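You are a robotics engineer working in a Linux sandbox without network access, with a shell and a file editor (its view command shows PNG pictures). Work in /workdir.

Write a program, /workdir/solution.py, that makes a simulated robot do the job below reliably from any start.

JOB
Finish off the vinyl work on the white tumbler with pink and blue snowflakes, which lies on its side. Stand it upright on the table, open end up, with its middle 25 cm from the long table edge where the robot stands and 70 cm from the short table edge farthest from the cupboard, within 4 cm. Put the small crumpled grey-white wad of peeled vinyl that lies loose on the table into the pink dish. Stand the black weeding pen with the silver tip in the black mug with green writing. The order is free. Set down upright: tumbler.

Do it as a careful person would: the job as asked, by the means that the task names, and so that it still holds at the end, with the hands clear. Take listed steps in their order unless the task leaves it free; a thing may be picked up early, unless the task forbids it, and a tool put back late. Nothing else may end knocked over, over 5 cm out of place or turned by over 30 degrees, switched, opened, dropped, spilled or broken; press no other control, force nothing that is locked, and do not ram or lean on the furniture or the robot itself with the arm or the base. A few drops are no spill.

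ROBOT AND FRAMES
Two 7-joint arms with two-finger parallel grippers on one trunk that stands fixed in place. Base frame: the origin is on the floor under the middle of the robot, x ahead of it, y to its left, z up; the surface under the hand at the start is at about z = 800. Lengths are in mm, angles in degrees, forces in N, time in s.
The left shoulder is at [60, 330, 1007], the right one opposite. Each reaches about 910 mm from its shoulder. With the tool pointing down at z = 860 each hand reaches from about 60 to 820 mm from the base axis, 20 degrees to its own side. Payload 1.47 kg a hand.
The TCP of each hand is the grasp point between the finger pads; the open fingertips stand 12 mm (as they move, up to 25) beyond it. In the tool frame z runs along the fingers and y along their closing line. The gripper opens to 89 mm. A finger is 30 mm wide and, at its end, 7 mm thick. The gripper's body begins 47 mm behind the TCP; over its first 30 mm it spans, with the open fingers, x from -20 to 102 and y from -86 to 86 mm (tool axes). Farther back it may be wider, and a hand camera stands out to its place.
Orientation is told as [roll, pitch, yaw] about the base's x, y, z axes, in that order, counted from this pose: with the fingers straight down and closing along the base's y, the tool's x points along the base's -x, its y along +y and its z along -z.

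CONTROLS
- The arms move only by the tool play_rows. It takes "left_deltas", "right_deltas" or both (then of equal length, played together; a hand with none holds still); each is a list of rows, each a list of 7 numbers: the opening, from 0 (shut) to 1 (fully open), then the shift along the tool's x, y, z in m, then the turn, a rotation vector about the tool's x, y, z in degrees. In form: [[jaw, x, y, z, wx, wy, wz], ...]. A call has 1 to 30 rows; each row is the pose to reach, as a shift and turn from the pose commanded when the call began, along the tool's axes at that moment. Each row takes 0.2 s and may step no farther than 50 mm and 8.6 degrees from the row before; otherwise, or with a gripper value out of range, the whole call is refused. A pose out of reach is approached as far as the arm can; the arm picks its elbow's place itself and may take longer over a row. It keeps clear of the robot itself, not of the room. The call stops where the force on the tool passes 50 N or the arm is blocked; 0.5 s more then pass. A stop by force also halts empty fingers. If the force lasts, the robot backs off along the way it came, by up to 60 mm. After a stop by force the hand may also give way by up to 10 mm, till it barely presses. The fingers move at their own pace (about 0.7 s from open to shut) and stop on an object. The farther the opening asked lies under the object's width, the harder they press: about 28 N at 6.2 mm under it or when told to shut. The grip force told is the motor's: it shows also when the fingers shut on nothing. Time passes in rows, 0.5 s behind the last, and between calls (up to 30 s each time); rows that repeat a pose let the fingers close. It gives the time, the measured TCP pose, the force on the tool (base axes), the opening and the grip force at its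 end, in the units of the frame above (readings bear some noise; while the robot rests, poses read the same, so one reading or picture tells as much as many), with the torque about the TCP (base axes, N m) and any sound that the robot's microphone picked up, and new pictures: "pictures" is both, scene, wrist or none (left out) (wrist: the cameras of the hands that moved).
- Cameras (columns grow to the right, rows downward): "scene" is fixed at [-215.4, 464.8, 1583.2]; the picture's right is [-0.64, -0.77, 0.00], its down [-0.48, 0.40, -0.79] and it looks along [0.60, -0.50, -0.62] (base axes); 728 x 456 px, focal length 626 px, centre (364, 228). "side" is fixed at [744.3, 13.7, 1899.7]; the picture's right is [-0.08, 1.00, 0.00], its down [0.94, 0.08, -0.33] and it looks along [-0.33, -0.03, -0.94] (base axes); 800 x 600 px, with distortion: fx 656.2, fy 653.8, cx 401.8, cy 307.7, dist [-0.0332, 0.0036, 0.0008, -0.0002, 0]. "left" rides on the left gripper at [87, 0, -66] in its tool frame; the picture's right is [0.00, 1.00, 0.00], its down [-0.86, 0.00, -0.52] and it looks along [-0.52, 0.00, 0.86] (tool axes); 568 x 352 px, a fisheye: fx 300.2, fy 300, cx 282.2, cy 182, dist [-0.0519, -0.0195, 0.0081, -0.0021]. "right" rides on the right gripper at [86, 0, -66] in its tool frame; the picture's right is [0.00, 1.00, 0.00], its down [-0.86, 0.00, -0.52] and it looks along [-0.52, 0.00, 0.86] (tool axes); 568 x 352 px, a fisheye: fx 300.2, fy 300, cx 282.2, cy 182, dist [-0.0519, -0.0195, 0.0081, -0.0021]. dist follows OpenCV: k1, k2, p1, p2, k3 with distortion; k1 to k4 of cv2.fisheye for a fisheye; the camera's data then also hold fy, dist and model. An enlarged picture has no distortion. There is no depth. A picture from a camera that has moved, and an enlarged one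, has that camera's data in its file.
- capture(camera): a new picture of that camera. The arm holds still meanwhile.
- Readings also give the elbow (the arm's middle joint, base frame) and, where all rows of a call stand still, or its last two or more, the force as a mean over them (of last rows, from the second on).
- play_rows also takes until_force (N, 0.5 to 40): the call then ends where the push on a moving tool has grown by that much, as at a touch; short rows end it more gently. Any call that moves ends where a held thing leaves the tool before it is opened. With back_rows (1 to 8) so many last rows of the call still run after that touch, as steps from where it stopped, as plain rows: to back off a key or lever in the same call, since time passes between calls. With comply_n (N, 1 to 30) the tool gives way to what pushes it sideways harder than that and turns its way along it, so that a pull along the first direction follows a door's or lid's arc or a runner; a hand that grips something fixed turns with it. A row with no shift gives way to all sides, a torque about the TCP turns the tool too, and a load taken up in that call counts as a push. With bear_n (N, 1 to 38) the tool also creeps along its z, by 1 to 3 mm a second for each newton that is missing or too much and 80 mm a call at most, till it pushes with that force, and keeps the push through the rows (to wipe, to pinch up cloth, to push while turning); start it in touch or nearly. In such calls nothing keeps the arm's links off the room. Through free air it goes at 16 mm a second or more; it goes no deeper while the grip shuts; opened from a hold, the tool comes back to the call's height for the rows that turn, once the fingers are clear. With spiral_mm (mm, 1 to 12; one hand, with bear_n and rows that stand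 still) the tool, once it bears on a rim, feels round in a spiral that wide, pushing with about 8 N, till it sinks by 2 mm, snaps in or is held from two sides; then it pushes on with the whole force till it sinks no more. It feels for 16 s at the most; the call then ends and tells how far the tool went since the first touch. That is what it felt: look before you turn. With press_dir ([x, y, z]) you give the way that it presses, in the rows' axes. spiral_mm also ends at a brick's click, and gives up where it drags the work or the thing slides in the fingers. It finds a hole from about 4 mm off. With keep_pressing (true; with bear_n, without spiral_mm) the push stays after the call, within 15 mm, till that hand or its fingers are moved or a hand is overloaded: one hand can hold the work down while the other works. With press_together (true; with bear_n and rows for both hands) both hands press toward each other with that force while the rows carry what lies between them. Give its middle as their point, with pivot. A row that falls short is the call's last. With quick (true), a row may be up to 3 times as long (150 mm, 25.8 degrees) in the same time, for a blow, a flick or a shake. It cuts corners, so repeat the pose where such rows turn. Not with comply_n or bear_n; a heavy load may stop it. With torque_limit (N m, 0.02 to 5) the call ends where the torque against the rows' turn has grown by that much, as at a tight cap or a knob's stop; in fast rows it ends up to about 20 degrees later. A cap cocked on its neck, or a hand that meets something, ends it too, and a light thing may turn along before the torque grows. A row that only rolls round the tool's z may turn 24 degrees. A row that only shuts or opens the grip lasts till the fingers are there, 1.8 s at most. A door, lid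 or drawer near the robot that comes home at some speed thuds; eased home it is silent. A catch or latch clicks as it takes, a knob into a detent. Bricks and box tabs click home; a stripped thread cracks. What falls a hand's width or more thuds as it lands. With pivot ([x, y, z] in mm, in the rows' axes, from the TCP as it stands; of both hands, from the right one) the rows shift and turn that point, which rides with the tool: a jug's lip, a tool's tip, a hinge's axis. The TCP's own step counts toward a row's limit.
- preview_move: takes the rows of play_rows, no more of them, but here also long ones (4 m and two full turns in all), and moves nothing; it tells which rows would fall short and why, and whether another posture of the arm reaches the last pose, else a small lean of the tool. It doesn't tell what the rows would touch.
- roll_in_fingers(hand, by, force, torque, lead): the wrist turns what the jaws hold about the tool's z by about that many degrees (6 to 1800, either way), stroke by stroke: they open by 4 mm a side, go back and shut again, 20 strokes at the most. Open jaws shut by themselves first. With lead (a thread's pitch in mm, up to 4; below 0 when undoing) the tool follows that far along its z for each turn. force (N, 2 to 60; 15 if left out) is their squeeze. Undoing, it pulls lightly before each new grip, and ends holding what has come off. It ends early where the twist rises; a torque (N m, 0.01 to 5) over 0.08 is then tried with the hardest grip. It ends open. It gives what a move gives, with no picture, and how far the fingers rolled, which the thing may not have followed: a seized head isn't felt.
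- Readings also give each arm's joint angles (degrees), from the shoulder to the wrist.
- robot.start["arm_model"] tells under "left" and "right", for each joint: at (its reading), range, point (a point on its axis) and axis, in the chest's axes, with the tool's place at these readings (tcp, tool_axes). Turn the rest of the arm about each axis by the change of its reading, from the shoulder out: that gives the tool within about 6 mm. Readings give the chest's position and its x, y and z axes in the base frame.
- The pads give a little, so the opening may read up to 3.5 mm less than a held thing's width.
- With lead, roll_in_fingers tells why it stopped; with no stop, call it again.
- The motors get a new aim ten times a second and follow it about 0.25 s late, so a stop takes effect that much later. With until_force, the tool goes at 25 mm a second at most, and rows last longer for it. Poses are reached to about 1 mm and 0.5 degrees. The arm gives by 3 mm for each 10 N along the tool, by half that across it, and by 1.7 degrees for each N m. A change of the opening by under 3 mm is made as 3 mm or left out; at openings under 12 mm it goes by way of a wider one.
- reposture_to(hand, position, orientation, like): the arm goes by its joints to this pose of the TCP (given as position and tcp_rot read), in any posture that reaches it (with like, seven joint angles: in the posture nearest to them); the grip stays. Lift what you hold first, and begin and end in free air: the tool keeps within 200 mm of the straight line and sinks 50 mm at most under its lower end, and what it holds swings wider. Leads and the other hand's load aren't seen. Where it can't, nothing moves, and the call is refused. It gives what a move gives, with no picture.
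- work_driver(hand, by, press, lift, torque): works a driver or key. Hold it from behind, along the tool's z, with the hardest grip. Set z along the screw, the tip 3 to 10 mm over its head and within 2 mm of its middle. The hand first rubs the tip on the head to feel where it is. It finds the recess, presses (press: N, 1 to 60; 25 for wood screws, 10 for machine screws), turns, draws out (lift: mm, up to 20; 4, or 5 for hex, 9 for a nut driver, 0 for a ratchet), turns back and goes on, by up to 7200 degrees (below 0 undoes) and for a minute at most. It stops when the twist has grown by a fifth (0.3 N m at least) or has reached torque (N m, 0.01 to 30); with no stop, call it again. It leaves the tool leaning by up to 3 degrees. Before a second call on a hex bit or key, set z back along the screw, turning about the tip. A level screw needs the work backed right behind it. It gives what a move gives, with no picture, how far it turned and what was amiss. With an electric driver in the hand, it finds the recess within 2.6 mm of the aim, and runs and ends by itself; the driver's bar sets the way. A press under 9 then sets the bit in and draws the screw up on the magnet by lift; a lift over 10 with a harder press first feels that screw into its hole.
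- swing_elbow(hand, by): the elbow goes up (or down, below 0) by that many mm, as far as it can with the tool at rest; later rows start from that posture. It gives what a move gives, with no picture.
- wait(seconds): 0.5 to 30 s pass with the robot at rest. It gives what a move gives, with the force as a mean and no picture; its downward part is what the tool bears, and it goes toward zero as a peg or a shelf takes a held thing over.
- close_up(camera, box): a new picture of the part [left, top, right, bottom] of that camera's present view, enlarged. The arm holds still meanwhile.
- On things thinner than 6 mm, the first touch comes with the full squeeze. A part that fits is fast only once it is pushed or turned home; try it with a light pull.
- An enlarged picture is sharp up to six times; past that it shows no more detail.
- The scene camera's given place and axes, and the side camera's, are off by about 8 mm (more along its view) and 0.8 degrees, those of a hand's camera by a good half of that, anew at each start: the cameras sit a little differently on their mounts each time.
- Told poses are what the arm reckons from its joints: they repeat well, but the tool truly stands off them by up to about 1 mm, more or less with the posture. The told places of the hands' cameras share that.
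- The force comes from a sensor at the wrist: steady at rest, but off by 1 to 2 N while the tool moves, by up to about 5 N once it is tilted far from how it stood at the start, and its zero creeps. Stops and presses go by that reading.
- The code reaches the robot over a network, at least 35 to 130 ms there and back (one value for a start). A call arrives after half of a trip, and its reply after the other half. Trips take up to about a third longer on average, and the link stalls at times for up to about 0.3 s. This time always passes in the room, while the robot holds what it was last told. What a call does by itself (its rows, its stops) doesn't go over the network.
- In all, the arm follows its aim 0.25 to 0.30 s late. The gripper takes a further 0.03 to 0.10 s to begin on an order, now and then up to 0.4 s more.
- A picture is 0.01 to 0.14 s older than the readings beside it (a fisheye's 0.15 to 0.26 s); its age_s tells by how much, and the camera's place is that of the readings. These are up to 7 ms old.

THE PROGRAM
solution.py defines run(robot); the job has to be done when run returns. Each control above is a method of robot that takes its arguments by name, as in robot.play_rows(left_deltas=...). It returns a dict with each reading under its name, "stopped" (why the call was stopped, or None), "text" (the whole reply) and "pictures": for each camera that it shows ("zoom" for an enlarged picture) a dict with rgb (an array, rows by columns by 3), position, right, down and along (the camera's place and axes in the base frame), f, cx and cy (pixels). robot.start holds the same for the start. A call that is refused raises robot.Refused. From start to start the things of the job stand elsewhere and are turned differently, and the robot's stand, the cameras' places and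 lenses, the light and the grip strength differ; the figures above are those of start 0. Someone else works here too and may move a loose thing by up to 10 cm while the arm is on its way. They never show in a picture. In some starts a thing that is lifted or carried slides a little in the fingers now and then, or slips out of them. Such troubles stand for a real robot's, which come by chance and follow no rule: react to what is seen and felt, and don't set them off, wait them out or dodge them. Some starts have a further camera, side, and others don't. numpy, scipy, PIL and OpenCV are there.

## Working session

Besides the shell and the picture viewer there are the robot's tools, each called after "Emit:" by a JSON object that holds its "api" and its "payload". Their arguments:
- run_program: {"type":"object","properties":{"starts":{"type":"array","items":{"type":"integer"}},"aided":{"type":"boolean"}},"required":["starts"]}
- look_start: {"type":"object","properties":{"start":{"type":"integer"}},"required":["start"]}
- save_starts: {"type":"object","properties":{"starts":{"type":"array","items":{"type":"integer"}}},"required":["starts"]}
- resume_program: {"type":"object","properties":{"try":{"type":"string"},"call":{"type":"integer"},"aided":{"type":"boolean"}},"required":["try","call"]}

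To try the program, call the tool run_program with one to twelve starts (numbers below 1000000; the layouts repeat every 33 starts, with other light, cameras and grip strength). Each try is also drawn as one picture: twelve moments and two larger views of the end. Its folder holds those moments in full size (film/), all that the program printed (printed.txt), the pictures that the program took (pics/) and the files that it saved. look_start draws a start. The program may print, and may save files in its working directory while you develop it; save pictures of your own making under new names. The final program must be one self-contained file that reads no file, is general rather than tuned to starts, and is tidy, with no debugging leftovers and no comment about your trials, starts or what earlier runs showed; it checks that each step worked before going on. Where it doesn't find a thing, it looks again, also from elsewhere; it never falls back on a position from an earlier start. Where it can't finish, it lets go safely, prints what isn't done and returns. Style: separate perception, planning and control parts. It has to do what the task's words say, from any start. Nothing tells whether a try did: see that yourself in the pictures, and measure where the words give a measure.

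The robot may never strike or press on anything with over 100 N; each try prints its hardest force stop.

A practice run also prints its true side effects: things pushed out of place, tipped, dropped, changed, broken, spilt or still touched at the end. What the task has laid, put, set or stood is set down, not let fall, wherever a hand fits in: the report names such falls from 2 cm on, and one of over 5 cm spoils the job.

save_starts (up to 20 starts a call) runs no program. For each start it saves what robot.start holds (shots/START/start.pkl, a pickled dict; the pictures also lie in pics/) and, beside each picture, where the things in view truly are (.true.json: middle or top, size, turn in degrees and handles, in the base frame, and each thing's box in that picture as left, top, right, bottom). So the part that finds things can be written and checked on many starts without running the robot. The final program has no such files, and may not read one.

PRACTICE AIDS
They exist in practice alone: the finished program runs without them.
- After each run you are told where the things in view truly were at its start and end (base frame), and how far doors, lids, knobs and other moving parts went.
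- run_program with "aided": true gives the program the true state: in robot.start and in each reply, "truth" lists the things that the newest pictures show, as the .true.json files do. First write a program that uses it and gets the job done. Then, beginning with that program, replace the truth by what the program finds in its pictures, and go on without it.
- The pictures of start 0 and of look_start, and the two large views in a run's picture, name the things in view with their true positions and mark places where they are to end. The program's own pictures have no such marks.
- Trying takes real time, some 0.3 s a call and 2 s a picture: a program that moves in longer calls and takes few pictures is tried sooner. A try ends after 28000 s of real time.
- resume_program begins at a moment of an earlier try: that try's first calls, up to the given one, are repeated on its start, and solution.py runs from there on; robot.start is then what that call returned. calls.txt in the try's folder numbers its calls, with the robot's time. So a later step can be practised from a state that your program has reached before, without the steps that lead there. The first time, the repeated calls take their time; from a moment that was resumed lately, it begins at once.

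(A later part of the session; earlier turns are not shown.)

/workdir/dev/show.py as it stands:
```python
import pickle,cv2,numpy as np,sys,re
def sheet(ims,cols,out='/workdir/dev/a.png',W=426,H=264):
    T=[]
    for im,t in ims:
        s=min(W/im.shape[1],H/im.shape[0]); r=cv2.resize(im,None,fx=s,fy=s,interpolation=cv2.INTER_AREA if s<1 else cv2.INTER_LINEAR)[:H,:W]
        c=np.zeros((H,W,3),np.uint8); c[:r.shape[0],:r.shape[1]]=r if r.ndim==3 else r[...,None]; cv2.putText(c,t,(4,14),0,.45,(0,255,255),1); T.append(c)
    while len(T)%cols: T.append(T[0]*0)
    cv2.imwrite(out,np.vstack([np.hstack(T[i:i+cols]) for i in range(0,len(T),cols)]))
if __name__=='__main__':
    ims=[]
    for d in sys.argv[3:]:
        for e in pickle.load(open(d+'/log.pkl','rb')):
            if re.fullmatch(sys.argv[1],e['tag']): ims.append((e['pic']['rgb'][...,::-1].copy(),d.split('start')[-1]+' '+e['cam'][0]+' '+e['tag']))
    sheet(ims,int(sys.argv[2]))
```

Emit:
{"api": "run_program", "payload": {"starts": [39,40,41,42,43,44,45,46,47,48,49,50], "aided": true}}

```text
start 39: the program ran to its end; ended at 494 s after 344 calls; force stops 0; side effects: none; picture: runs/021_start39/film.png
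truly, at the start (base frame, mm): snowflake tumbler middle [638.0, 113.0, 837.0], turned -111.0 degrees; craft table top [630.0, 100.0, 800.0], turned -90.0 degrees; vinyl wad middle [287.0, 208.0, 806.0], turned 67.0 degrees; scrap dish middle [446.0, 4.0, 815.0], turned -14.0 degrees; weeding pen middle [248.0, -41.0, 807.0], turned -90.0 degrees; steel mug middle [242.0, -362.0, 844.0], turned -164.0 degrees; weeding pen button middle [315.0, -40.0, 806.0], slid to -0.0 (shut 0.0, open 5.0); vinyl wad middle [460.0, 1.0, 811.0], turned -14.0 degrees; vinyl overhang middle [542.0, 151.0, 836.0], its own corners [[537.0, 152.0, 800.0], [537.0, 152.0, 800.0], [546.0, 149.0, 800.0], [546.0, 149.0, 800.0]], 39% lying open; tumbler cradle middle [545.0, -320.0, 821.0], turned -90.0 degrees
truly, at the end (base frame, mm): snowflake tumbler middle [429.0, 251.0, 903.0], turned 0.0 degrees; craft table top [630.0, 100.0, 800.0], turned -90.0 degrees; vinyl wad middle [432.0, 3.0, 810.0], turned 55.0 degrees; scrap dish middle [446.0, 4.0, 815.0], turned -14.0 degrees; weeding pen middle [231.0, -403.0, 876.0], turned 171.0 degrees; steel mug middle [242.0, -363.0, 844.0], turned -164.0 degrees; weeding pen button middle [225.0, -414.0, 942.0], slid to -0.0 (shut 0.0, open 5.0); epoxy cup middle [485.0, 600.0, 831.0], turned -90.0 degrees; resin ball middle [502.0, 429.0, 823.0], turned -90.0 degrees; paint brush middle [545.0, -530.0, 804.0], turned -2.0 degrees; microfibre cloth middle [543.0, -657.0, 803.0], its own corners [[466.0, -583.0, 803.0], [470.0, -730.0, 805.0], [617.0, -730.0, 804.0], [613.0, -583.0, 803.0]], 100% lying open; vinyl squeegee middle [490.0, -451.0, 805.0], turned -82.0 degrees; epoxy brush middle [465.0, 790.0, 804.0], turned -87.0 degrees;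 heat gun switch middle [639.0, 685.0, 857.0], turned to -12.0 degrees (shut -12.0, open 12.0); eye bolt middle [550.0, 434.0, 808.0], turned 100.0 degrees; heat gun middle [613.0, 685.0, 827.0], turned -90.0 degrees
truly, parts that move: weeding pen button slides from 0 (shut) to 5 (open) mm: -0 at the start, -0 to -0 on the way, -0 at the end; UV lamp key slides from 0 (shut) to 2 (open) mm: -0 at the start, -0 to -0 on the way, -0 at the end; heat gun switch turns from -12 (shut) to 12 (open) degrees: -12 at the start, -12 to -12 on the way, -12 at the end; kitchen scale tare button slides from 0 (shut) to 2 (open) mm: -0 at the start, -0 to -0 on the way, -0 at the end
Setback: the fingers did not close on the wad
Done: put the wad of vinyl into the pink dish
Done: stand the weeding pen in the black mug
Done: stand the tumbler upright at its place

start 40: the program ran to its end; ended at 434 s after 315 calls; force stops 0; side effects: snowflake tumbler was let fall 2 cm into its place; picture: runs/021_start40/film.png
truly, at the start (base frame, mm): snowflake tumbler middle [688.0, 63.0, 837.0], turned -112.0 degrees; vinyl wad middle [457.0, -63.0, 806.0], turned 64.0 degrees; scrap dish middle [605.0, -184.0, 815.0], turned -6.0 degrees; weeding pen middle [298.0, -91.0, 807.0], turned -90.0 degrees; steel mug middle [287.0, -402.0, 844.0], turned -134.0 degrees; vinyl overhang middle [592.0, 101.0, 836.0], its own corners [[587.0, 102.0, 800.0], [588.0, 102.0, 800.0], [596.0, 99.0, 800.0], [596.0, 99.0, 800.0]], 39% lying open; vinyl wad middle [620.0, -185.0, 811.0], turned -6.0 degrees; resin ball middle [552.0, 379.0, 823.0], turned -90.0 degrees; tumbler cradle middle [595.0, -370.0, 821.0], turned -90.0 degrees
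truly, at the end (base frame, mm): snowflake tumbler middle [481.0, 205.0, 904.0], turned -25.0 degrees; craft table top [680.0, 50.0, 800.0], turned -90.0 degrees; vinyl wad middle [590.0, -184.0, 810.0], turned 90.0 degrees; scrap dish middle [605.0, -184.0, 815.0], turned -6.0 degrees; weeding pen middle [281.0, -386.0, 875.0], turned -73.0 degrees; steel mug middle [286.0, -401.0, 844.0], turned -133.0 degrees; weeding pen button middle [277.0, -376.0, 942.0], slid to -0.0 (shut 0.0, open 5.0); epoxy cup middle [535.0, 550.0, 831.0], turned -90.0 degrees; epoxy brush middle [515.0, 740.0, 804.0], turned -87.0 degrees; vinyl squeegee middle [540.0, -501.0, 805.0], turned -82.0 degrees; paint brush middle [595.0, -580.0, 804.0], turned -2.0 degrees; microfibre cloth middle [593.0, -708.0, 803.0], its own corners [[516.0, -633.0, 803.0], [520.0, -780.0, 805.0], [667.0, -780.0, 804.0], [663.0, -633.0, 803.0]], 100% lying open; resin ball middle [552.0, 379.0, 823.0], turned -90.0 degrees; heat gun switch middle [689.0, 635.0, 857.0], turned to -12.0 degrees (shut -12.0, open 12.0)
truly, parts that move: heat gun switch turns from -12 (shut) to 12 (open) degrees: -12 at the start, -12 to -12 on the way, -12 at the end; weeding pen button slides from 0 (shut) to 5 (open) mm: -0 at the start, -0 to -0 on the way, -0 at the end; kitchen scale tare button slides from 0 (shut) to 2 (open) mm: -0 at the start, -0 to -0 on the way, -0 at the end; UV lamp tray slides from 0 (shut) to 85 (open) mm: 0 at the start, 0 to 0 on the way, 0 at the end
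Setback: the pen slipped out of the fingers
Setback: the pen slipped out of the fingers
Setback: the pen has shifted in the fingers
Done: put the wad of vinyl into the pink dish
Done: stand the weeding pen in the black mug
Done: stand the tumbler upright at its place

start 41: the program ran to its end; ended at 406 s after 291 calls; force stops 0; side effects: none; picture: runs/021_start41/film.png
truly, at the start (base frame, mm): snowflake tumbler middle [688.0, 113.0, 837.0], turned -112.0 degrees; craft table top [680.0, 100.0, 800.0], turned -90.0 degrees; vinyl wad middle [246.0, 270.0, 806.0], turned 12.0 degrees; scrap dish middle [454.0, 28.0, 815.0], turned 69.0 degrees; weeding pen middle [298.0, -41.0, 807.0], turned -90.0 degrees; steel mug middle [368.0, -222.0, 844.0], turned 132.0 degrees; vinyl wad middle [459.0, 42.0, 811.0], turned 69.0 degrees; vinyl overhang middle [592.0, 151.0, 836.0], its own corners [[587.0, 152.0, 800.0], [588.0, 152.0, 800.0], [596.0, 149.0, 800.0], [596.0, 149.0, 800.0]], 39% lying open
truly, at the end (base frame, mm): snowflake tumbler middle [481.0, 252.0, 903.0], turned 14.0 degrees; craft table top [680.0, 100.0, 800.0], turned -90.0 degrees; vinyl wad middle [447.0, 13.0, 810.0], turned -69.0 degrees; scrap dish middle [454.0, 28.0, 815.0], turned 69.0 degrees; weeding pen middle [370.0, -262.0, 876.0], turned -122.0 degrees; steel mug middle [368.0, -225.0, 844.0], turned 135.0 degrees; epoxy cup middle [535.0, 600.0, 831.0], turned -90.0 degrees; weeding pen button middle [378.0, -273.0, 942.0], slid to -0.0 (shut 0.0, open 5.0); resin ball middle [552.0, 429.0, 823.0], turned -90.0 degrees; vinyl squeegee middle [540.0, -451.0, 805.0], turned -82.0 degrees; epoxy brush middle [515.0, 790.0, 804.0], turned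 -87.0 degrees; paint brush middle [595.0, -530.0, 804.0], turned -2.0 degrees; microfibre cloth middle [593.0, -658.0, 803.0], its own corners [[516.0, -583.0, 803.0], [520.0, -730.0, 805.0], [667.0, -730.0, 804.0], [663.0, -583.0, 803.0]], 100% lying open; long vinyl strip middle [498.0, 282.0, 877.0], its own corners [[512.0, 272.0, 926.0], [483.0, 288.0, 814.0], [477.0, 288.0, 816.0], [509.0, 276.0, 927.0]], 22% lying open; eye bolt middle [600.0, 434.0, 808.0], turned 100.0 degrees
truly, parts that move: heat gun switch turns from -12 (shut) to 12 (open) degrees: -12 at the start, -12 to -12 on the way, -12 at the end; weeding pen button slides from 0 (shut) to 5 (open) mm: -0 at the start, -0 to -0 on the way, -0 at the end; kitchen scale tare button slides from 0 (shut) to 2 (open) mm: -0 at the start, -0 to -0 on the way, -0 at the end; UV lamp key slides from 0 (shut) to 2 (open) mm: -0 at the start, -0 to -0 on the way, -0 at the end
Setback: the fingers did not close on the wad
Setback: the wad began to roll between the fingers
Done: put the wad of vinyl into the pink dish
Done: stand the weeding pen in the black mug
Done: stand the tumbler upright at its place

start 42: the program ran to its end; ended at 331 s after 221 calls; force stops 0; side effects: none; picture: runs/021_start42/film.png
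truly, at the start (base frame, mm): snowflake tumbler middle [688.0, 113.0, 837.0], turned -112.0 degrees; craft table top [680.0, 100.0, 800.0], turned -90.0 degrees; vinyl wad middle [485.0, 121.0, 806.0], turned -121.0 degrees; scrap dish middle [591.0, -178.0, 815.0], turned -168.0 degrees; weeding pen middle [298.0, -41.0, 807.0], turned -90.0 degrees; steel mug middle [420.0, -358.0, 844.0], turned -70.0 degrees; epoxy cup middle [535.0, 600.0, 831.0], turned -90.0 degrees; weeding pen button middle [365.0, -40.0, 806.0], slid to -0.0 (shut 0.0, open 5.0); resin ball middle [552.0, 429.0, 823.0], turned -90.0 degrees; epoxy brush middle [515.0, 790.0, 804.0], turned -87.0 degrees; eye bolt middle [600.0, 434.0, 808.0], turned 100.0 degrees; vinyl wad middle [577.0, -181.0, 811.0], turned -168.0 degrees; heat gun switch middle [689.0, 685.0, 857.0], turned to -12.0 degrees (shut -12.0, open 12.0)
truly, at the end (base frame, mm): snowflake tumbler middle [479.0, 250.0, 902.0], turned -15.0 degrees; craft table top [680.0, 100.0, 800.0], turned -90.0 degrees; vinyl wad middle [607.0, -179.0, 810.0], turned -160.0 degrees; scrap dish middle [591.0, -178.0, 815.0], turned -168.0 degrees; weeding pen middle [463.0, -367.0, 876.0], turned -84.0 degrees; steel mug middle [422.0, -358.0, 844.0], turned -71.0 degrees; weeding pen button middle [474.0, -373.0, 942.0], slid to -0.0 (shut 0.0, open 5.0); epoxy cup middle [535.0, 600.0, 831.0], turned -90.0 degrees; resin ball middle [552.0, 429.0, 823.0], turned -90.0 degrees; vinyl squeegee middle [540.0, -451.0, 805.0], turned -82.0 degrees; epoxy brush middle [515.0, 790.0, 804.0], turned -87.0 degrees; paint brush middle [595.0, -530.0, 804.0], turned -2.0 degrees; microfibre cloth middle [593.0, -658.0, 803.0], its own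 corners [[516.0, -583.0, 803.0], [520.0, -730.0, 805.0], [667.0, -730.0, 804.0], [663.0, -583.0, 803.0]], 100% lying open; short vinyl strip middle [460.0, 279.0, 872.0], its own corners [[444.0, 262.0, 817.0], [477.0, 287.0, 929.0], [482.0, 287.0, 927.0], [446.0, 266.0, 815.0]], 25% lying open; eye bolt middle [600.0, 434.0, 808.0], turned 100.0 degrees
truly, parts that move: weeding pen button slides from 0 (shut) to 5 (open) mm: -0 at the start, -0 to -0 on the way, -0 at the end; heat gun switch turns from -12 (shut) to 12 (open) degrees: -12 at the start, -12 to -12 on the way, -12 at the end; kitchen scale tare button slides from 0 (shut) to 2 (open) mm: -0 at the start, -0 to -0 on the way, -0 at the end; UV lamp key slides from 0 (shut) to 2 (open) mm: -0 at the start, -0 to -0 on the way, -0 at the end
Done: put the wad of vinyl into the pink dish
Done: stand the weeding pen in the black mug
Done: stand the tumbler upright at its place

start 43: the program ran to its end; ended at 317 s after 217 calls; force stops 0; side effects: none; picture: runs/021_start43/film.png
truly, at the start (base frame, mm): snowflake tumbler middle [638.0, 113.0, 837.0], turned -112.0 degrees; vinyl wad middle [456.0, 78.0, 806.0], turned -153.0 degrees; scrap dish middle [552.0, -139.0, 815.0], turned -48.0 degrees; weeding pen middle [248.0, -41.0, 807.0], turned -90.0 degrees; steel mug middle [253.0, -229.0, 844.0], turned 63.0 degrees; vinyl wad middle [562.0, -150.0, 811.0], turned -48.0 degrees; tumbler cradle middle [545.0, -320.0, 821.0], turned -90.0 degrees; vinyl overhang middle [542.0, 151.0, 836.0], its own corners [[537.0, 152.0, 800.0], [538.0, 152.0, 800.0], [546.0, 149.0, 800.0], [546.0, 149.0, 800.0]], 39% lying open
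truly, at the end (base frame, mm): snowflake tumbler middle [429.0, 250.0, 903.0], turned 1.0 degrees; craft table top [630.0, 100.0, 800.0], turned -90.0 degrees; vinyl wad middle [546.0, -128.0, 810.0], turned 173.0 degrees; scrap dish middle [552.0, -139.0, 815.0], turned -48.0 degrees; weeding pen middle [253.0, -250.0, 876.0], turned -119.0 degrees; steel mug middle [254.0, -232.0, 844.0], turned 64.0 degrees; epoxy cup middle [485.0, 600.0, 831.0], turned -90.0 degrees; resin ball middle [502.0, 429.0, 823.0], turned -90.0 degrees; paint brush middle [545.0, -530.0, 804.0], turned -2.0 degrees; microfibre cloth middle [543.0, -658.0, 803.0], its own corners [[466.0, -583.0, 803.0], [470.0, -730.0, 805.0], [617.0, -730.0, 804.0], [613.0, -583.0, 803.0]], 100% lying open; vinyl squeegee middle [490.0, -451.0, 805.0], turned -82.0 degrees; weeding pen button middle [260.0, -261.0, 941.0], slid to -0.0 (shut 0.0, open 5.0); epoxy brush middle [465.0, 790.0, 804.0], turned -87.0 degrees; heat gun switch middle [639.0, 685.0, 857.0], turned to -12.0 degrees (shut -12.0, open 12.0); eye bolt middle [550.0, 434.0, 808.0], turned 100.0 degrees; short vinyl strip middle [403.0, 273.0, 872.0], its own corners [[393.0, 252.0, 817.0], [417.0, 285.0, 929.0], [422.0, 286.0, 927.0], [393.0, 258.0, 815.0]], 27% lying open
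truly, parts that move: UV lamp key slides from 0 (shut) to 2 (open) mm: -0 at the start, -0 to -0 on the way, -0 at the end; heat gun switch turns from -12 (shut) to 12 (open) degrees: -12 at the start, -12 to -12 on the way, -12 at the end; weeding pen button slides from 0 (shut) to 5 (open) mm: -0 at the start, -0 to -0 on the way, -0 at the end; kitchen scale tare button slides from 0 (shut) to 2 (open) mm: -0 at the start, -0 to -0 on the way, -0 at the end
Setback: the wad began to roll between the fingers
Done: put the wad of vinyl into the pink dish
Done: stand the weeding pen in the black mug
Done: stand the tumbler upright at its place

start 44: the program ran to its end; ended at 619 s after 450 calls; force stops 0; side effects: none; picture: runs/021_start44/film.png
truly, at the start (base frame, mm): snowflake tumbler middle [638.0, 113.0, 837.0], turned -112.0 degrees; craft table top [630.0, 100.0, 800.0], turned -90.0 degrees; vinyl wad middle [383.0, 28.0, 806.0], turned -162.0 degrees; scrap dish middle [429.0, -95.0, 815.0], turned -84.0 degrees; weeding pen middle [248.0, -41.0, 807.0], turned -90.0 degrees; steel mug middle [253.0, -225.0, 844.0], turned -127.0 degrees; vinyl wad middle [431.0, -110.0, 811.0], turned -84.0 degrees; weeding pen button middle [315.0, -40.0, 806.0], slid to -0.0 (shut 0.0, open 5.0); vinyl overhang middle [542.0, 151.0, 836.0], its own corners [[537.0, 152.0, 800.0], [538.0, 152.0, 800.0], [546.0, 149.0, 800.0], [546.0, 149.0, 800.0]], 39% lying open; tumbler cradle middle [545.0, -320.0, 821.0], turned -90.0 degrees
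truly, at the end (base frame, mm): snowflake tumbler middle [428.0, 249.0, 903.0], turned -100.0 degrees; craft table top [630.0, 100.0, 800.0], turned -90.0 degrees; vinyl wad middle [429.0, -82.0, 810.0], turned 144.0 degrees; scrap dish middle [429.0, -95.0, 815.0], turned -84.0 degrees; weeding pen middle [274.0, -266.0, 876.0], turned -180.0 degrees; steel mug middle [254.0, -229.0, 844.0], turned -127.0 degrees; epoxy cup middle [485.0, 600.0, 831.0], turned -90.0 degrees; weeding pen button middle [277.0, -279.0, 941.0], slid to -0.0 (shut 0.0, open 5.0); resin ball middle [502.0, 429.0, 823.0], turned -90.0 degrees; paint brush middle [545.0, -530.0, 804.0], turned -2.0 degrees; microfibre cloth middle [543.0, -658.0, 803.0], its own corners [[466.0, -583.0, 803.0], [470.0, -730.0, 805.0], [617.0, -730.0, 804.0], [613.0, -583.0, 803.0]], 100% lying open; vinyl squeegee middle [490.0, -451.0, 805.0], turned -82.0 degrees; epoxy brush middle [465.0, 790.0, 804.0], turned -87.0 degrees; heat gun switch middle [639.0, 685.0, 857.0], turned to -12.0 degrees (shut -12.0, open 12.0); eye bolt middle [550.0, 434.0, 808.0], turned 100.0 degrees; heat gun middle [613.0, 685.0, 827.0], turned -90.0 degrees
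truly, parts that move: weeding pen button slides from 0 (shut) to 5 (open) mm: -0 at the start, -0 to -0 on the way, -0 at the end; UV lamp key slides from 0 (shut) to 2 (open) mm: -0 at the start, -0 to -0 on the way, -0 at the end; heat gun switch turns from -12 (shut) to 12 (open) degrees: -12 at the start, -12 to -12 on the way, -12 at the end; kitchen scale tare button slides from 0 (shut) to 2 (open) mm: -0 at the start, -0 to -0 on the way, -0 at the end; UV lamp tray slides from 0 (shut) to 85 (open) mm: 0 at the start, 0 to 0 on the way, 0 at the end
Setback: the fingers did not close on the wad
Setback: the pen did not come down at its place
Setback: the tumbler slipped out of the fingers
Setback: the tumbler slipped out of the fingers
Setback: the tumbler slipped out of the fingers
Done: put the wad of vinyl into the pink dish
Done: stand the weeding pen in the black mug
Done: stand the tumbler upright at its place

start 45: the program ran to its end; ended at 309 s after 222 calls; force stops 0; side effects: none; picture: runs/021_start45/film.png
truly, at the start (base frame, mm): snowflake tumbler middle [638.0, 113.0, 837.0], turned -112.0 degrees; craft table top [630.0, 100.0, 800.0], turned -90.0 degrees; vinyl wad middle [399.0, 61.0, 806.0], turned 115.0 degrees; scrap dish middle [508.0, -186.0, 815.0], turned 9.0 degrees; weeding pen middle [248.0, -41.0, 807.0], turned -90.0 degrees; steel mug middle [323.0, -192.0, 844.0], turned 1.0 degrees; weeding pen button middle [315.0, -40.0, 806.0], slid to -0.0 (shut 0.0, open 5.0); vinyl overhang middle [542.0, 151.0, 836.0], its own corners [[537.0, 152.0, 800.0], [538.0, 152.0, 800.0], [546.0, 149.0, 800.0], [546.0, 149.0, 800.0]], 39% lying open; vinyl wad middle [523.0, -184.0, 811.0], turned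 9.0 degrees; tumbler cradle middle [545.0, -320.0, 821.0], turned -90.0 degrees; short vinyl strip middle [619.0, 148.0, 814.0], its own corners [[572.0, 179.0, 834.0], [666.0, 114.0, 802.0], [663.0, 110.0, 800.0], [569.0, 179.0, 829.0]], 100% lying open; resin ball middle [502.0, 429.0, 823.0], turned -90.0 degrees; blank tumbler middle [695.0, -325.0, 902.0], turned -90.0 degrees
truly, at the end (base frame, mm): snowflake tumbler middle [433.0, 250.0, 903.0], turned 18.0 degrees; craft table top [630.0, 100.0, 800.0], turned -90.0 degrees; vinyl wad middle [490.0, -186.0, 810.0], turned 127.0 degrees; scrap dish middle [508.0, -186.0, 815.0], turned 9.0 degrees; weeding pen middle [344.0, -198.0, 875.0], turned -100.0 degrees; steel mug middle [325.0, -192.0, 844.0], turned -1.0 degrees; epoxy cup middle [485.0, 600.0, 831.0], turned -90.0 degrees; resin ball middle [502.0, 429.0, 823.0], turned -90.0 degrees; paint brush middle [545.0, -530.0, 804.0], turned -2.0 degrees; microfibre cloth middle [543.0, -658.0, 803.0], its own corners [[466.0, -583.0, 803.0], [470.0, -730.0, 805.0], [617.0, -730.0, 804.0], [613.0, -583.0, 803.0]], 100% lying open; vinyl squeegee middle [490.0, -451.0, 805.0], turned -82.0 degrees; epoxy brush middle [465.0, 790.0, 804.0], turned -87.0 degrees; heat gun switch middle [639.0, 685.0, 857.0], turned to -12.0 degrees (shut -12.0, open 12.0); eye bolt middle [550.0, 434.0, 808.0], turned 100.0 degrees; long vinyl strip middle [447.0, 282.0, 876.0], its own corners [[462.0, 273.0, 925.0], [431.0, 287.0, 814.0], [426.0, 286.0, 816.0], [459.0, 277.0, 927.0]], 20% lying open; heat gun middle [613.0, 685.0, 827.0], turned -90.0 degrees
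truly, parts that move: weeding pen button slides from 0 (shut) to 5 (open) mm: -0 at the start, -0 to -0 on the way, -0 at the end; UV lamp key slides from 0 (shut) to 2 (open) mm: -0 at the start, -0 to -0 on the way, -0 at the end; heat gun switch turns from -12 (shut) to 12 (open) degrees: -12 at the start, -12 to -12 on the way, -12 at the end; kitchen scale tare button slides from 0 (shut) to 2 (open) mm: -0 at the start, -0 to -0 on the way, -0 at the end
Done: put the wad of vinyl into the pink dish
Done: stand the weeding pen in the black mug
Done: stand the tumbler upright at its place

start 46: the program ran to its end; ended at 547 s after 402 calls; force stops 0; side effects: none; picture: runs/021_start46/film.png
truly, at the start (base frame, mm): snowflake tumbler middle [638.0, 163.0, 837.0], turned -111.0 degrees; craft table top [630.0, 150.0, 800.0], turned -90.0 degrees; vinyl wad middle [250.0, -51.0, 806.0], turned 91.0 degrees; scrap dish middle [396.0, -12.0, 815.0], turned 72.0 degrees; weeding pen middle [248.0, 9.0, 807.0], turned -90.0 degrees; steel mug middle [244.0, -178.0, 844.0], turned 6.0 degrees; vinyl overhang middle [542.0, 201.0, 836.0], its own corners [[537.0, 202.0, 800.0], [537.0, 202.0, 800.0], [546.0, 199.0, 800.0], [546.0, 199.0, 800.0]], 39% lying open; long vinyl strip middle [603.0, 149.0, 812.0], its own corners [[644.0, 121.0, 826.0], [550.0, 185.0, 802.0], [554.0, 189.0, 801.0], [645.0, 121.0, 821.0]], 100% lying open; resin ball middle [502.0, 479.0, 823.0], turned -90.0 degrees; vinyl wad middle [400.0, 2.0, 811.0], turned 72.0 degrees; weeding pen button middle [315.0, 10.0, 806.0], slid to -0.0 (shut 0.0, open 5.0); eye bolt middle [550.0, 484.0, 808.0], turned 100.0 degrees; resin ball middle [620.0, 473.0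, 826.0], turned -90.0 degrees
truly, at the end (base frame, mm): snowflake tumbler middle [430.0, 301.0, 903.0], turned 60.0 degrees; craft table top [630.0, 150.0, 800.0], turned -90.0 degrees; vinyl wad middle [387.0, -24.0, 810.0], turned -61.0 degrees; scrap dish middle [396.0, -12.0, 815.0], turned 72.0 degrees; weeding pen middle [265.0, -183.0, 876.0], turned -117.0 degrees; steel mug middle [245.0, -180.0, 844.0], turned 6.0 degrees; epoxy cup middle [485.0, 650.0, 831.0], turned -90.0 degrees; resin ball middle [502.0, 479.0, 823.0], turned -90.0 degrees; microfibre cloth middle [543.0, -607.0, 803.0], its own corners [[466.0, -533.0, 803.0], [470.0, -680.0, 805.0], [617.0, -680.0, 804.0], [613.0, -533.0, 803.0]], 100% lying open; eye bolt middle [550.0, 484.0, 808.0], turned 100.0 degrees; paint brush middle [545.0, -480.0, 804.0], turned -2.0 degrees; short vinyl strip middle [397.0, 291.0, 872.0], its own corners [[409.0, 271.0, 817.0], [393.0, 307.0, 929.0], [395.0, 312.0, 928.0], [405.0, 275.0, 815.0]], 22% lying open; vinyl squeegee middle [490.0, -401.0, 805.0], turned -82.0 degrees; epoxy brush middle [465.0, 840.0, 804.0], turned -87.0 degrees; heat gun switch middle [639.0, 735.0, 857.0], turned to -12.0 degrees (shut -12.0, open 12.0); resin ball middle [620.0, 473.0, 826.0], turned -90.0 degrees
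truly, parts that move: weeding pen button slides from 0 (shut) to 5 (open) mm: -0 at the start, -0 to -0 on the way, -0 at the end; UV lamp key slides from 0 (shut) to 2 (open) mm: -0 at the start, -0 to -0 on the way, -0 at the end; heat gun switch turns from -12 (shut) to 12 (open) degrees: -12 at the start, -12 to -12 on the way, -12 at the end; kitchen scale tare button slides from 0 (shut) to 2 (open) mm: -0 at the start, -0 to -0 on the way, -0 at the end
Setback: the fingers did not close on the wad
Setback: the wad is no longer where it was
Setback: the wad slipped out of the fingers
Setback: the tumbler slipped out of the fingers
Setback: the tumbler slipped out of the fingers
Done: put the wad of vinyl into the pink dish
Done: stand the weeding pen in the black mug
Done: stand the tumbler upright at its place

start 47: the program ran to its end; ended at 545 s after 412 calls; force stops 0; side effects: none; picture: runs/021_start47/film.png
truly, at the start (base frame, mm): snowflake tumbler middle [638.0, 113.0, 837.0], turned -112.0 degrees; craft table top [630.0, 100.0, 800.0], turned -90.0 degrees; vinyl wad middle [319.0, 120.0, 806.0], turned -16.0 degrees; scrap dish middle [467.0, -94.0, 815.0], turned -1.0 degrees; weeding pen middle [248.0, -41.0, 807.0], turned -90.0 degrees; steel mug middle [232.0, -199.0, 844.0], turned -56.0 degrees; vinyl overhang middle [542.0, 151.0, 836.0], its own corners [[537.0, 152.0, 800.0], [538.0, 152.0, 800.0], [546.0, 149.0, 800.0], [546.0, 149.0, 800.0]], 39% lying open; vinyl wad middle [482.0, -94.0, 811.0], turned -1.0 degrees
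truly, at the end (base frame, mm): snowflake tumbler middle [428.0, 250.0, 903.0], turned -46.0 degrees; craft table top [630.0, 100.0, 800.0], turned -90.0 degrees; vinyl wad middle [452.0, -96.0, 807.0], turned 158.0 degrees; scrap dish middle [467.0, -95.0, 815.0], turned -1.0 degrees; weeding pen middle [260.0, -218.0, 876.0], turned -121.0 degrees; steel mug middle [234.0, -200.0, 844.0], turned -58.0 degrees; epoxy cup middle [485.0, 600.0, 831.0], turned -90.0 degrees; resin ball middle [502.0, 429.0, 823.0], turned -90.0 degrees; paint brush middle [545.0, -530.0, 804.0], turned -2.0 degrees; microfibre cloth middle [543.0, -658.0, 803.0], its own corners [[466.0, -583.0, 803.0], [470.0, -730.0, 805.0], [617.0, -730.0, 804.0], [613.0, -583.0, 803.0]], 100% lying open; vinyl squeegee middle [490.0, -451.0, 805.0], turned -82.0 degrees; heat gun switch middle [639.0, 685.0, 857.0], turned to -12.0 degrees (shut -12.0, open 12.0); eye bolt middle [550.0, 434.0, 808.0], turned 100.0 degrees; short vinyl strip middle [427.0, 285.0, 873.0], its own corners [[405.0, 278.0, 817.0], [445.0, 283.0, 929.0], [449.0, 280.0, 927.0], [409.0, 281.0, 815.0]], 23% lying open; weeding pen button middle [267.0, -229.0, 942.0], slid to -0.0 (shut 0.0, open 5.0); heat gun middle [613.0, 685.0, 827.0], turned -90.0 degrees
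truly, parts that move: UV lamp key slides from 0 (shut) to 2 (open) mm: -0 at the start, -0 to -0 on the way, -0 at the end; heat gun switch turns from -12 (shut) to 12 (open) degrees: -12 at the start, -12 to -12 on the way, -12 at the end; weeding pen button slides from 0 (shut) to 5 (open) mm: -0 at the start, -0 to -0 on the way, -0 at the end; kitchen scale tare button slides from 0 (shut) to 2 (open) mm: -0 at the start, -0 to -0 on the way, -0 at the end; UV lamp tray slides from 0 (shut) to 85 (open) mm: 0 at the start, 0 to 0 on the way, 0 at the end
Setback: the fingers did not close on the wad
Setback: the wad began to roll between the fingers
Setback: the wad slipped out of the fingers
Setback: no hand can take the wad where it is
Setback: the tumbler slipped out of the fingers
Setback: the tumbler slipped out of the fingers
Setback: the wad is no longer where it was
Done: put the wad of vinyl into the pink dish
Done: stand the weeding pen in the black mug
Done: stand the tumbler upright at its place

start 48: the program ran to its end; ended at 426 s after 290 calls; force stops 0; side effects: none; picture: runs/021_start48/film.png
truly, at the start (base frame, mm): snowflake tumbler middle [688.0, 63.0, 837.0], turned -112.0 degrees; vinyl wad middle [534.0, 43.0, 806.0], turned -169.0 degrees; scrap dish middle [488.0, -134.0, 815.0], turned -85.0 degrees; weeding pen middle [298.0, -91.0, 807.0], turned -90.0 degrees; steel mug middle [332.0, -220.0, 844.0], turned 31.0 degrees; weeding pen button middle [365.0, -90.0, 806.0], slid to -0.0 (shut 0.0, open 5.0); vinyl wad middle [490.0, -149.0, 811.0], turned -85.0 degrees; vinyl overhang middle [592.0, 101.0, 836.0], its own corners [[587.0, 102.0, 800.0], [588.0, 102.0, 800.0], [596.0, 99.0, 800.0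], [596.0, 99.0, 800.0]], 39% lying open; resin ball middle [552.0, 379.0, 823.0], turned -90.0 degrees; tumbler cradle middle [595.0, -370.0, 821.0], turned -90.0 degrees
truly, at the end (base frame, mm): snowflake tumbler middle [480.0, 200.0, 903.0], turned -45.0 degrees; craft table top [680.0, 50.0, 800.0], turned -90.0 degrees; vinyl wad middle [485.0, -114.0, 810.0], turned -60.0 degrees; scrap dish middle [487.0, -132.0, 815.0], turned -84.0 degrees; weeding pen middle [310.0, -180.0, 876.0], turned 64.0 degrees; steel mug middle [331.0, -220.0, 844.0], turned 31.0 degrees; epoxy cup middle [535.0, 550.0, 831.0], turned -90.0 degrees; epoxy brush middle [515.0, 740.0, 804.0], turned -87.0 degrees; vinyl squeegee middle [540.0, -501.0, 805.0], turned -82.0 degrees; paint brush middle [595.0, -580.0, 804.0], turned -2.0 degrees; microfibre cloth middle [593.0, -708.0, 803.0], its own corners [[516.0, -633.0, 803.0], [520.0, -780.0, 805.0], [667.0, -780.0, 804.0], [663.0, -633.0, 803.0]], 100% lying open; resin ball middle [552.0, 379.0, 823.0], turned -90.0 degrees; heat gun switch middle [689.0, 635.0, 857.0], turned to -12.0 degrees (shut -12.0, open 12.0)
truly, parts that move: weeding pen button slides from 0 (shut) to 5 (open) mm: -0 at the start, -0 to -0 on the way, -0 at the end; heat gun switch turns from -12 (shut) to 12 (open) degrees: -12 at the start, -12 to -12 on the way, -12 at the end; kitchen scale tare button slides from 0 (shut) to 2 (open) mm: -0 at the start, -0 to -0 on the way, -0 at the end; UV lamp tray slides from 0 (shut) to 85 (open) mm: 0 at the start, 0 to 0 on the way, 0 at the end
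Setback: the wad began to roll between the fingers
Setback: the pen is no longer where it was
Done: put the wad of vinyl into the pink dish
Done: stand the weeding pen in the black mug
Done: stand the tumbler upright at its place

start 49: the program ran to its end; ended at 417 s after 308 calls; force stops 0; side effects: none; picture: runs/021_start49/film.png
truly, at the start (base frame, mm): snowflake tumbler middle [688.0, 113.0, 837.0], turned -112.0 degrees; craft table top [680.0, 100.0, 800.0], turned -90.0 degrees; vinyl wad middle [416.0, -9.0, 806.0], turned -23.0 degrees; scrap dish middle [581.0, -162.0, 815.0], turned -151.0 degrees; weeding pen middle [298.0, -41.0, 807.0], turned -90.0 degrees; steel mug middle [393.0, -186.0, 844.0], turned -36.0 degrees; weeding pen button middle [365.0, -40.0, 806.0], slid to -0.0 (shut 0.0, open 5.0); vinyl wad middle [568.0, -170.0, 811.0], turned -151.0 degrees; tumbler cradle middle [595.0, -320.0, 821.0], turned -90.0 degrees; vinyl overhang middle [592.0, 151.0, 836.0], its own corners [[587.0, 152.0, 800.0], [588.0, 152.0, 800.0], [596.0, 149.0, 800.0], [596.0, 149.0, 800.0]], 39% lying open
truly, at the end (base frame, mm): snowflake tumbler middle [478.0, 252.0, 903.0], turned 29.0 degrees; craft table top [680.0, 100.0, 800.0], turned -90.0 degrees; vinyl wad middle [587.0, -156.0, 810.0], turned 88.0 degrees; scrap dish middle [581.0, -162.0, 815.0], turned -151.0 degrees; weeding pen middle [393.0, -179.0, 861.0], turned 150.0 degrees; steel mug middle [386.0, -189.0, 844.0], turned -40.0 degrees; epoxy cup middle [535.0, 600.0, 831.0], turned -90.0 degrees; resin ball middle [552.0, 429.0, 823.0], turned -90.0 degrees; vinyl squeegee middle [540.0, -451.0, 805.0], turned -82.0 degrees; epoxy brush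 middle [515.0, 790.0, 804.0], turned -87.0 degrees; paint brush middle [595.0, -530.0, 804.0], turned -2.0 degrees; microfibre cloth middle [593.0, -658.0, 803.0], its own corners [[516.0, -583.0, 803.0], [520.0, -730.0, 805.0], [667.0, -730.0, 804.0], [663.0, -583.0, 803.0]], 100% lying open; eye bolt middle [600.0, 434.0, 808.0], turned 100.0 degrees
truly, parts that move: weeding pen button slides from 0 (shut) to 5 (open) mm: -0 at the start, -0 to -0 on the way, -0 at the end; heat gun switch turns from -12 (shut) to 12 (open) degrees: -12 at the start, -12 to -12 on the way, -12 at the end; kitchen scale tare button slides from 0 (shut) to 2 (open) mm: -0 at the start, -0 to -0 on the way, -0 at the end; UV lamp key slides from 0 (shut) to 2 (open) mm: -0 at the start, -0 to -0 on the way, -0 at the end
Setback: the wad began to roll between the fingers
Setback: the tumbler slipped out of the fingers
Setback: the tumbler slipped out of the fingers
Done: put the wad of vinyl into the pink dish
Done: stand the weeding pen in the black mug
Done: stand the tumbler upright at its place

start 50: the program ran to its end; ended at 321 s after 230 calls; force stops 0; side effects: none; picture: runs/021_start50/film.png
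truly, at the start (base frame, mm): snowflake tumbler middle [638.0, 163.0, 837.0], turned -112.0 degrees; craft table top [630.0, 150.0, 800.0], turned -90.0 degrees; vinyl wad middle [277.0, 204.0, 806.0], turned -47.0 degrees; scrap dish middle [416.0, 33.0, 815.0], turned 46.0 degrees; weeding pen middle [248.0, 9.0, 807.0], turned -90.0 degrees; steel mug middle [469.0, -137.0, 844.0], turned 86.0 degrees; vinyl overhang middle [542.0, 201.0, 836.0], its own corners [[538.0, 202.0, 800.0], [538.0, 202.0, 800.0], [546.0, 199.0, 800.0], [546.0, 199.0, 800.0]], 39% lying open; weeding pen button middle [315.0, 10.0, 806.0], slid to -0.0 (shut 0.0, open 5.0); resin ball middle [502.0, 479.0, 823.0], turned -90.0 degrees; vinyl wad middle [426.0, 44.0, 811.0], turned 46.0 degrees; eye bolt middle [550.0, 484.0, 808.0], turned 100.0 degrees; long vinyl strip middle [603.0, 149.0, 812.0], its own corners [[644.0, 120.0, 826.0], [550.0, 185.0, 802.0], [554.0, 189.0, 801.0], [645.0, 121.0, 821.0]], 100% lying open; tumbler cradle middle [545.0, -270.0, 821.0], turned -90.0 degrees; resin ball middle [620.0, 473.0, 826.0], turned -90.0 degrees
truly, at the end (base frame, mm): snowflake tumbler middle [431.0, 295.0, 903.0], turned -15.0 degrees; craft table top [630.0, 150.0, 800.0], turned -90.0 degrees; vinyl wad middle [406.0, 20.0, 810.0], turned -16.0 degrees; scrap dish middle [416.0, 33.0, 815.0], turned 46.0 degrees; weeding pen middle [485.0, -139.0, 875.0], turned 46.0 degrees; steel mug middle [470.0, -137.0, 844.0], turned 86.0 degrees; epoxy cup middle [485.0, 650.0, 831.0], turned -90.0 degrees; resin ball middle [502.0, 479.0, 823.0], turned -90.0 degrees; microfibre cloth middle [543.0, -608.0, 803.0], its own corners [[466.0, -533.0, 803.0], [470.0, -680.0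, 805.0], [617.0, -680.0, 804.0], [613.0, -533.0, 803.0]], 100% lying open; eye bolt middle [550.0, 484.0, 808.0], turned 100.0 degrees; paint brush middle [545.0, -480.0, 804.0], turned -2.0 degrees; vinyl squeegee middle [490.0, -401.0, 805.0], turned -82.0 degrees; epoxy brush middle [465.0, 840.0, 804.0], turned -87.0 degrees; heat gun switch middle [639.0, 735.0, 857.0], turned to -12.0 degrees (shut -12.0, open 12.0); resin ball middle [620.0, 473.0, 826.0], turned -90.0 degrees; heat gun middle [613.0, 735.0, 827.0], turned -90.0 degrees
truly, parts that move: weeding pen button slides from 0 (shut) to 5 (open) mm: -0 at the start, -0 to -0 on the way, -0 at the end; UV lamp key slides from 0 (shut) to 2 (open) mm: -0 at the start, -0 to -0 on the way, -0 at the end; heat gun switch turns from -12 (shut) to 12 (open) degrees: -12 at the start, -12 to -12 on the way, -12 at the end; kitchen scale tare button slides from 0 (shut) to 2 (open) mm: -0 at the start, -0 to -0 on the way, -0 at the end
Setback: the pen slipped out of the fingers
Done: put the wad of vinyl into the pink dish
Done: stand the weeding pen in the black mug
Done: stand the tumbler upright at its place
```

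```bash
cd /workdir && d=runs/021_start40; n=$(grep -n "===== tumbler" $d/trace.txt | tail -1 | cut -d: -f1); tail -n +$n $d/trace.txt | awk '/take/{f=1} f' | tail -32 | cut -c1-230
```

```text
tumbler_in_hand -> Rod[-9.2  0.   4.5] b0 z-0.01  
  # 286 392.8 play l 2 [477.4, 195.1, 924.5] F [-0.5, 0.4, -2.1] w 73.6 27.6 
     IN tumbler [-6.5 -0.6  4.2] tilt 0 z 815.0
  # 287 396.9 play l 28 [477.5, 195.2, 909.2] F [-0.7, 0.4, 0.4] w 73.6 27.7 stopped in row 18 (left hand): the force on the tool changed by as much as was asked; the 
     IN tumbler [-6.2 -0.6  4. ] tilt 0 z 800.0
lower_to_touch left P[477.1 195.1 910. ] x60 z60 t90 -> -0.813  8.2s
  # 288 398.3 play l 3 [477.5, 195.2, 909.2] F [-0.9, 0.2, 0.5] w 77.2 0.0 
  # 289 399.5 play l 3 [477.5, 195.2, 909.2] F [-0.9, 0.2, 0.5] w 81.1 0.1 
  # 290 400.9 play l 3 [477.5, 195.2, 909.2] F [-1.1, 0.1, 0.5] w 88.8 0.0 
  # 291 404.3 play l 14 [434.6, 121.5, 1019.1] F [-0.6, 0.0, 0.0] w 88.8 0.1 
  # 293 406.0 play l 5 [403.3, 172.4, 1160.5] F [-0.4, 0.0, 0.4] w 88.8 0.0 
  # 294 409.2 repo l 0 [448.0, 210.0, 1152.8] F [-1.1, 0.3, -0.8] w 88.8 0.1 
  # 296 411.3 play l 7 [440.3, 211.8, 1153.0] F [-1.0, 0.4, -0.4] w 88.8 0.1 
VIEW 63 left check/tumbler/is_in_place bler[481,205,904]-25/3 wad[590,-184,810]90/0 dish[605,-184,815]-6/0 pen[281,-386,875]-73/171 mug[286,-401,844]-133/0
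VIEW 64 left check/tumbler/is_in_place/zoom
find_standing_tumbler -> Rod[481.7 209.6 901.5] b0 z1.00 0.995 
is_in_place tumbler -> True  10.4s
  # 300 413.8 play l 7 [449.0, 209.0, 1152.2] F [-1.1, 0.5, -0.3] w 88.8 0.0 
  # 301 416.6 repo l 0 [340.4, 599.4, 1140.3] F [-0.5, 0.1, -0.2] w 88.8 0.1 
  # 303 419.2 play l 6 [339.9, 599.9, 1139.8] F [-0.5, 0.2, -0.1] w 88.8 0.0 
  # 305 421.2 play r 6 [340.7, -599.8, 1139.6] F [0.2, 0.0, -0.1] w 88.8 0.1 
  # 306 424.0 repo r 0 [537.3, -205.2, 1109.5] F [0.0, 0.0, 0.1] w 88.8 0.1 
  # 308 426.6 play r 6 [618.6, -180.5, 1001.1] F [0.0, -0.1, 0.1] w 88.8 0.1 
VIEW 65 right check/wad/is_in_place/look_into_dish/dish/examine bler[481,205,904]-25/3 wad[590,-184,810]90/0 dish[605,-184,815]-6/0 pen[281,-386,875]-73/171 mug[286,-401,844]-133/0 wad[620,-185,811]-6/0
VIEW 66 right check/wad/is_in_place/look_into_dish/dish/examine/zoom
find_dish -> [ 604.  -186.9  799. ] (0.94) 
dish_contents -> (([ 618.  -186.9  809. ]) ([ 590.  -186.4  809. ])) ((1 0.03) (0.93 0.02)) 
is_in_place wad -> True  18.5s
  # 312 428.9 play r 6 [536.9, -203.4, 1108.4] F [0.2, -0.1, 0.0] w 88.8 0.0 
  # 313 431.6 repo r 0 [340.2, -599.9, 1140.4] F [0.3, -0.1, 0.2] w 88.8 0.0 
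  # 315 433.5 play r 6 [340.5, -600.0, 1140.1] F [0.1, -0.1, 0.1] w 88.8 0.0 
real 673.6736495494843
```

```bash
cd /workdir && d=runs/021_start49; awk '/===== pen/{f=1} /===== tumbler/{f=0} f' $d/trace.txt | tail -32 | cut -c1-230; grep -n "pen_is_in\|pen\[" $d/trace.txt | tail -12 | grep -o "^[0-9]*:\| pen\[[^ ]*\|pen_is.*" | paste -s
```

```text
  # 150 202.8 play l 1 [325.2, -38.8, 828.4] F [0.4, 0.1, 0.6] w 12.0 0.1 
  # 151 203.8 play l 1 [325.2, -38.7, 828.3] F [0.2, -0.1, 0.2] w 12.0 16.5 
  # 152 205.2 play l 3 [325.2, -38.7, 828.3] F [0.2, -0.1, 0.4] w 16.0 0.1 
  # 153 206.7 play l 3 [325.2, -38.7, 828.3] F [0.2, 0.2, 0.3] w 12.0 28.2 
  # 154 207.9 play l 3 [324.8, -38.2, 858.0] F [-0.4, 0.1, -0.2] w 12.0 28.4 
     IN pen [-25.3   1.4  23.9] tilt 90 z 827.0
VIEW 32 left put_pen bler[688,113,837]-112/90 wad[587,-156,810]88/0 dish[581,-162,815]-151/0 pen[298,-39,837]-91/90 mug[393,-186,844]-36/0 wad[568,-170,811]-151/0
pen_end_error -> 4  
  # 156 preview left hand would fall short: row 24, 25, 26 (row 24: the arm would meet the other arm; short by 17.0 mm and 0.0 degrees; no clear posture reaches the last pose from here; it does with the tool turned by [-3.0, -11.0
  # 158 214.9 play l 26 [385.7, -168.1, 1009.2] F [0.2, 0.1, 0.2] w 11.5 28.0 
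     IN pen [-24.4   1.3  26.5] tilt 165 z 914.0
  # 159 216.1 play l 3 [390.7, -181.2, 1018.9] F [-0.3, -0.1, 0.0] w 11.5 27.8 
     IN pen [-24.6   0.7  26.5] tilt 170 z 924.0
carry_to_place -> Put P[ 391.  -179.6  907.9] x-150 z-150 t74 o32.0  14.0s
  # 160 220.6 play l 13 [391.2, -178.5, 921.8] F [0.2, 0.3, -0.2] w 11.5 28.6 
     IN pen [-24.4   0.7  26.2] tilt 169 z 826.0
  # 161 225.0 play l 21 [391.4, -179.6, 905.7] F [0.3, 0.1, 0.3] w 11.5 28.1 stopped in row 19 (left hand): the force on the tool changed by as much as was asked; the 
     IN pen [-23.7   0.8  25.7] tilt 169 z 811.0
lower_to_touch left P[ 391.  -179.6  907.9] x-150 z-150 t74 -> -2.23  11.7s
  # 162 226.2 play l 3 [388.2, -181.1, 906.0] F [0.9, 0.8, 0.3] w 11.5 28.2 
     IN pen [-23.8   1.7  26.3] tilt 169 z 811.0
  # 163 227.6 play l 3 [388.2, -181.1, 906.0] F [0.3, 0.4, -0.1] w 15.2 0.2 
  # 164 228.8 play l 3 [388.2, -181.1, 906.0] F [0.1, 0.5, -0.1] w 18.5 0.0 
  # 165 230.2 play l 3 [388.3, -181.0, 906.1] F [0.4, 0.4, 0.1] w 32.5 0.0 
  # 166 232.8 play l 10 [425.5, -159.4, 1009.2] F [0.1, 0.3, -0.1] w 32.5 0.0 
  # 168 236.7 play l 15 [405.8, -180.0, 1062.4] F [-0.1, -0.2, 0.2] w 32.5 0.1 
  # 169 238.3 play l 3 [405.8, -179.9, 1062.2] F [0.0, -0.1, 0.2] w 88.8 0.2 
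VIEW 33 left check/pen/is_in_place bler[688,113,837]-112/90 wad[587,-156,810]88/0 dish[581,-162,815]-151/0 pen[393,-179,861]150/138 mug[386,-189,844]-40/0 wad[568,-170,811]-151/0
VIEW 34 left check/pen/is_in_place/zoom
mug_is_unmoved -> True  
pen_is_in_mug -> True (0.143 0.818) 
is_in_place pen -> True  5.9s
275:	 pen[393,-179,861]150/138	281:	 pen[393,-179,861]150/138	285:	 pen[393,-179,861]150/138	290:	 pen[393,-179,861]150/138	297:	 pen[393,-179,861]150/138	302:	 pen[393,-179,861]150/138	310:	 pen[393,-179,861]150/138	316:	 pen[393,-179,861]150/138	331:	 pen[393,-179,861]150/138	339:	 pen[393,-179,861]150/138	342:	pen_is_in_mug -> True (0.0995 0.68) 	347:	 pen[393,-179,861]150/138
```

```bash
cd /workdir && d=runs/021_start40; n=$(grep -n "===== tumbler" $d/trace.txt | tail -1 | cut -d: -f1); tail -n +$n $d/trace.txt | awk '/tumbler_in_hand/{exit} {print}' | tail -26 | cut -c1-200; cat dev/v.py; python3 dev/v.py 2 021_start40:61,62,63,64
```

```text
  # 264 364.0 play r 6 [341.3, -600.2, 1139.6] F [0.1, -0.1, 0.1] w 88.8 0.1 
  # 266 366.0 play l 6 [338.6, 599.7, 1141.1] F [-0.3, 0.1, -0.5] w 88.8 0.1 
  # 267 368.3 repo l 0 [455.0, 159.3, 1106.2] F [-0.4, 0.1, -0.1] w 88.8 0.0 
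  # 269 370.9 play l 9 [690.3, 57.1, 926.2] F [-0.2, -0.3, -0.1] w 88.8 0.1 
  # 270 372.1 play l 3 [690.2, 57.2, 925.9] F [-0.1, 0.2, -0.1] w 88.8 0.0 
VIEW 59 left take bler[688,63,837]-112/90 wad[590,-184,810]90/0 dish[605,-184,815]-6/0 pen[281,-386,875]-73/171 mug[286,-401,844]-133/0 wad[620,-185,811]-6/0
tumbler_is_unmoved -> True  
confirm tumbler -> [0. 0. 0.]  
  # 272 372.9 play l 1 [690.7, 58.2, 926.1] F [-0.5, 0.1, 0.1] w 88.8 0.1 
  # 273 376.9 play l 11 [691.8, 57.0, 840.8] F [-0.7, 0.1, 0.1] w 88.8 0.0 
VIEW 60 left take bler[688,63,837]-112/90 wad[590,-184,810]90/0 dish[605,-184,815]-6/0 pen[281,-386,875]-73/171 mug[286,-401,844]-133/0 wad[620,-185,811]-6/0
tumbler_is_unmoved -> True  
  # 275 378.2 play l 1 [691.8, 57.0, 840.9] F [-0.8, 0.0, 0.2] w 80.8 0.0 
  # 276 379.0 play l 1 [691.8, 57.0, 840.9] F [-0.7, 0.1, 0.1] w 78.0 0.1 
  # 277 380.3 play l 1 [691.7, 56.8, 840.9] F [-0.9, 0.1, 0.1] w 74.0 0.1 
  # 278 381.7 play l 1 [692.0, 57.4, 841.1] F [-1.3, 0.5, 0.9] w 73.6 16.5 
  # 279 383.4 play l 3 [692.0, 57.4, 841.1] F [-0.6, 0.1, 0.0] w 77.2 0.0 
  # 280 384.8 play l 3 [691.9, 57.0, 841.2] F [0.0, 0.0, -0.1] w 73.6 27.6 
VIEW 61 left take bler[687,60,837]-112/90 wad[590,-184,810]90/0 dish[605,-184,815]-6/0 pen[281,-386,875]-73/171 mug[286,-401,844]-133/0 wad[620,-185,811]-6/0
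  # 282 386.1 play l 3 [691.8, 56.8, 871.1] F [-0.6, -0.2, -3.3] w 73.6 27.9 
     IN tumbler [-5.7 -1.2  4.1] tilt 90 z 827.0
  # 284 391.4 play l 22 [476.1, 194.6, 939.3] F [-0.8, 0.4, -2.5] w 73.6 27.6 
     IN tumbler [-6.3 -0.5  4.7] tilt 0 z 830.0
carry_to_place -> Put P[477.1 195.1 910. ] x60 z60 t90 o88.8  26.5s
VIEW 62 left put_tumbler bler[478,199,933]-25/0 wad[590,-184,810]90/0 dish[605,-184,815]-6/0 pen[281,-386,875]-73/171 mug[286,-401,844]-133/0
slide_by_print -> [ 0.8 -0.8 -0.8] (0.964 [ 0.8 -0.8 -0.8]) 
import sys,pickle; sys.path.insert(0,'/workdir/dev')
from show import sheet
ims=[]
for a in sys.argv[2:]:
    d,idx=a.split(':'); L=pickle.load(open(f'/workdir/runs/{d}/log.pkl','rb'))
    for i in map(int,idx.split(',')): ims.append((L[i]['pic']['rgb'][...,::-1].copy(),f"{d[-7:]} {i} {L[i]['cam'][0]} {L[i]['tag'][-28:]}"))
sheet(ims,int(sys.argv[1]))
```

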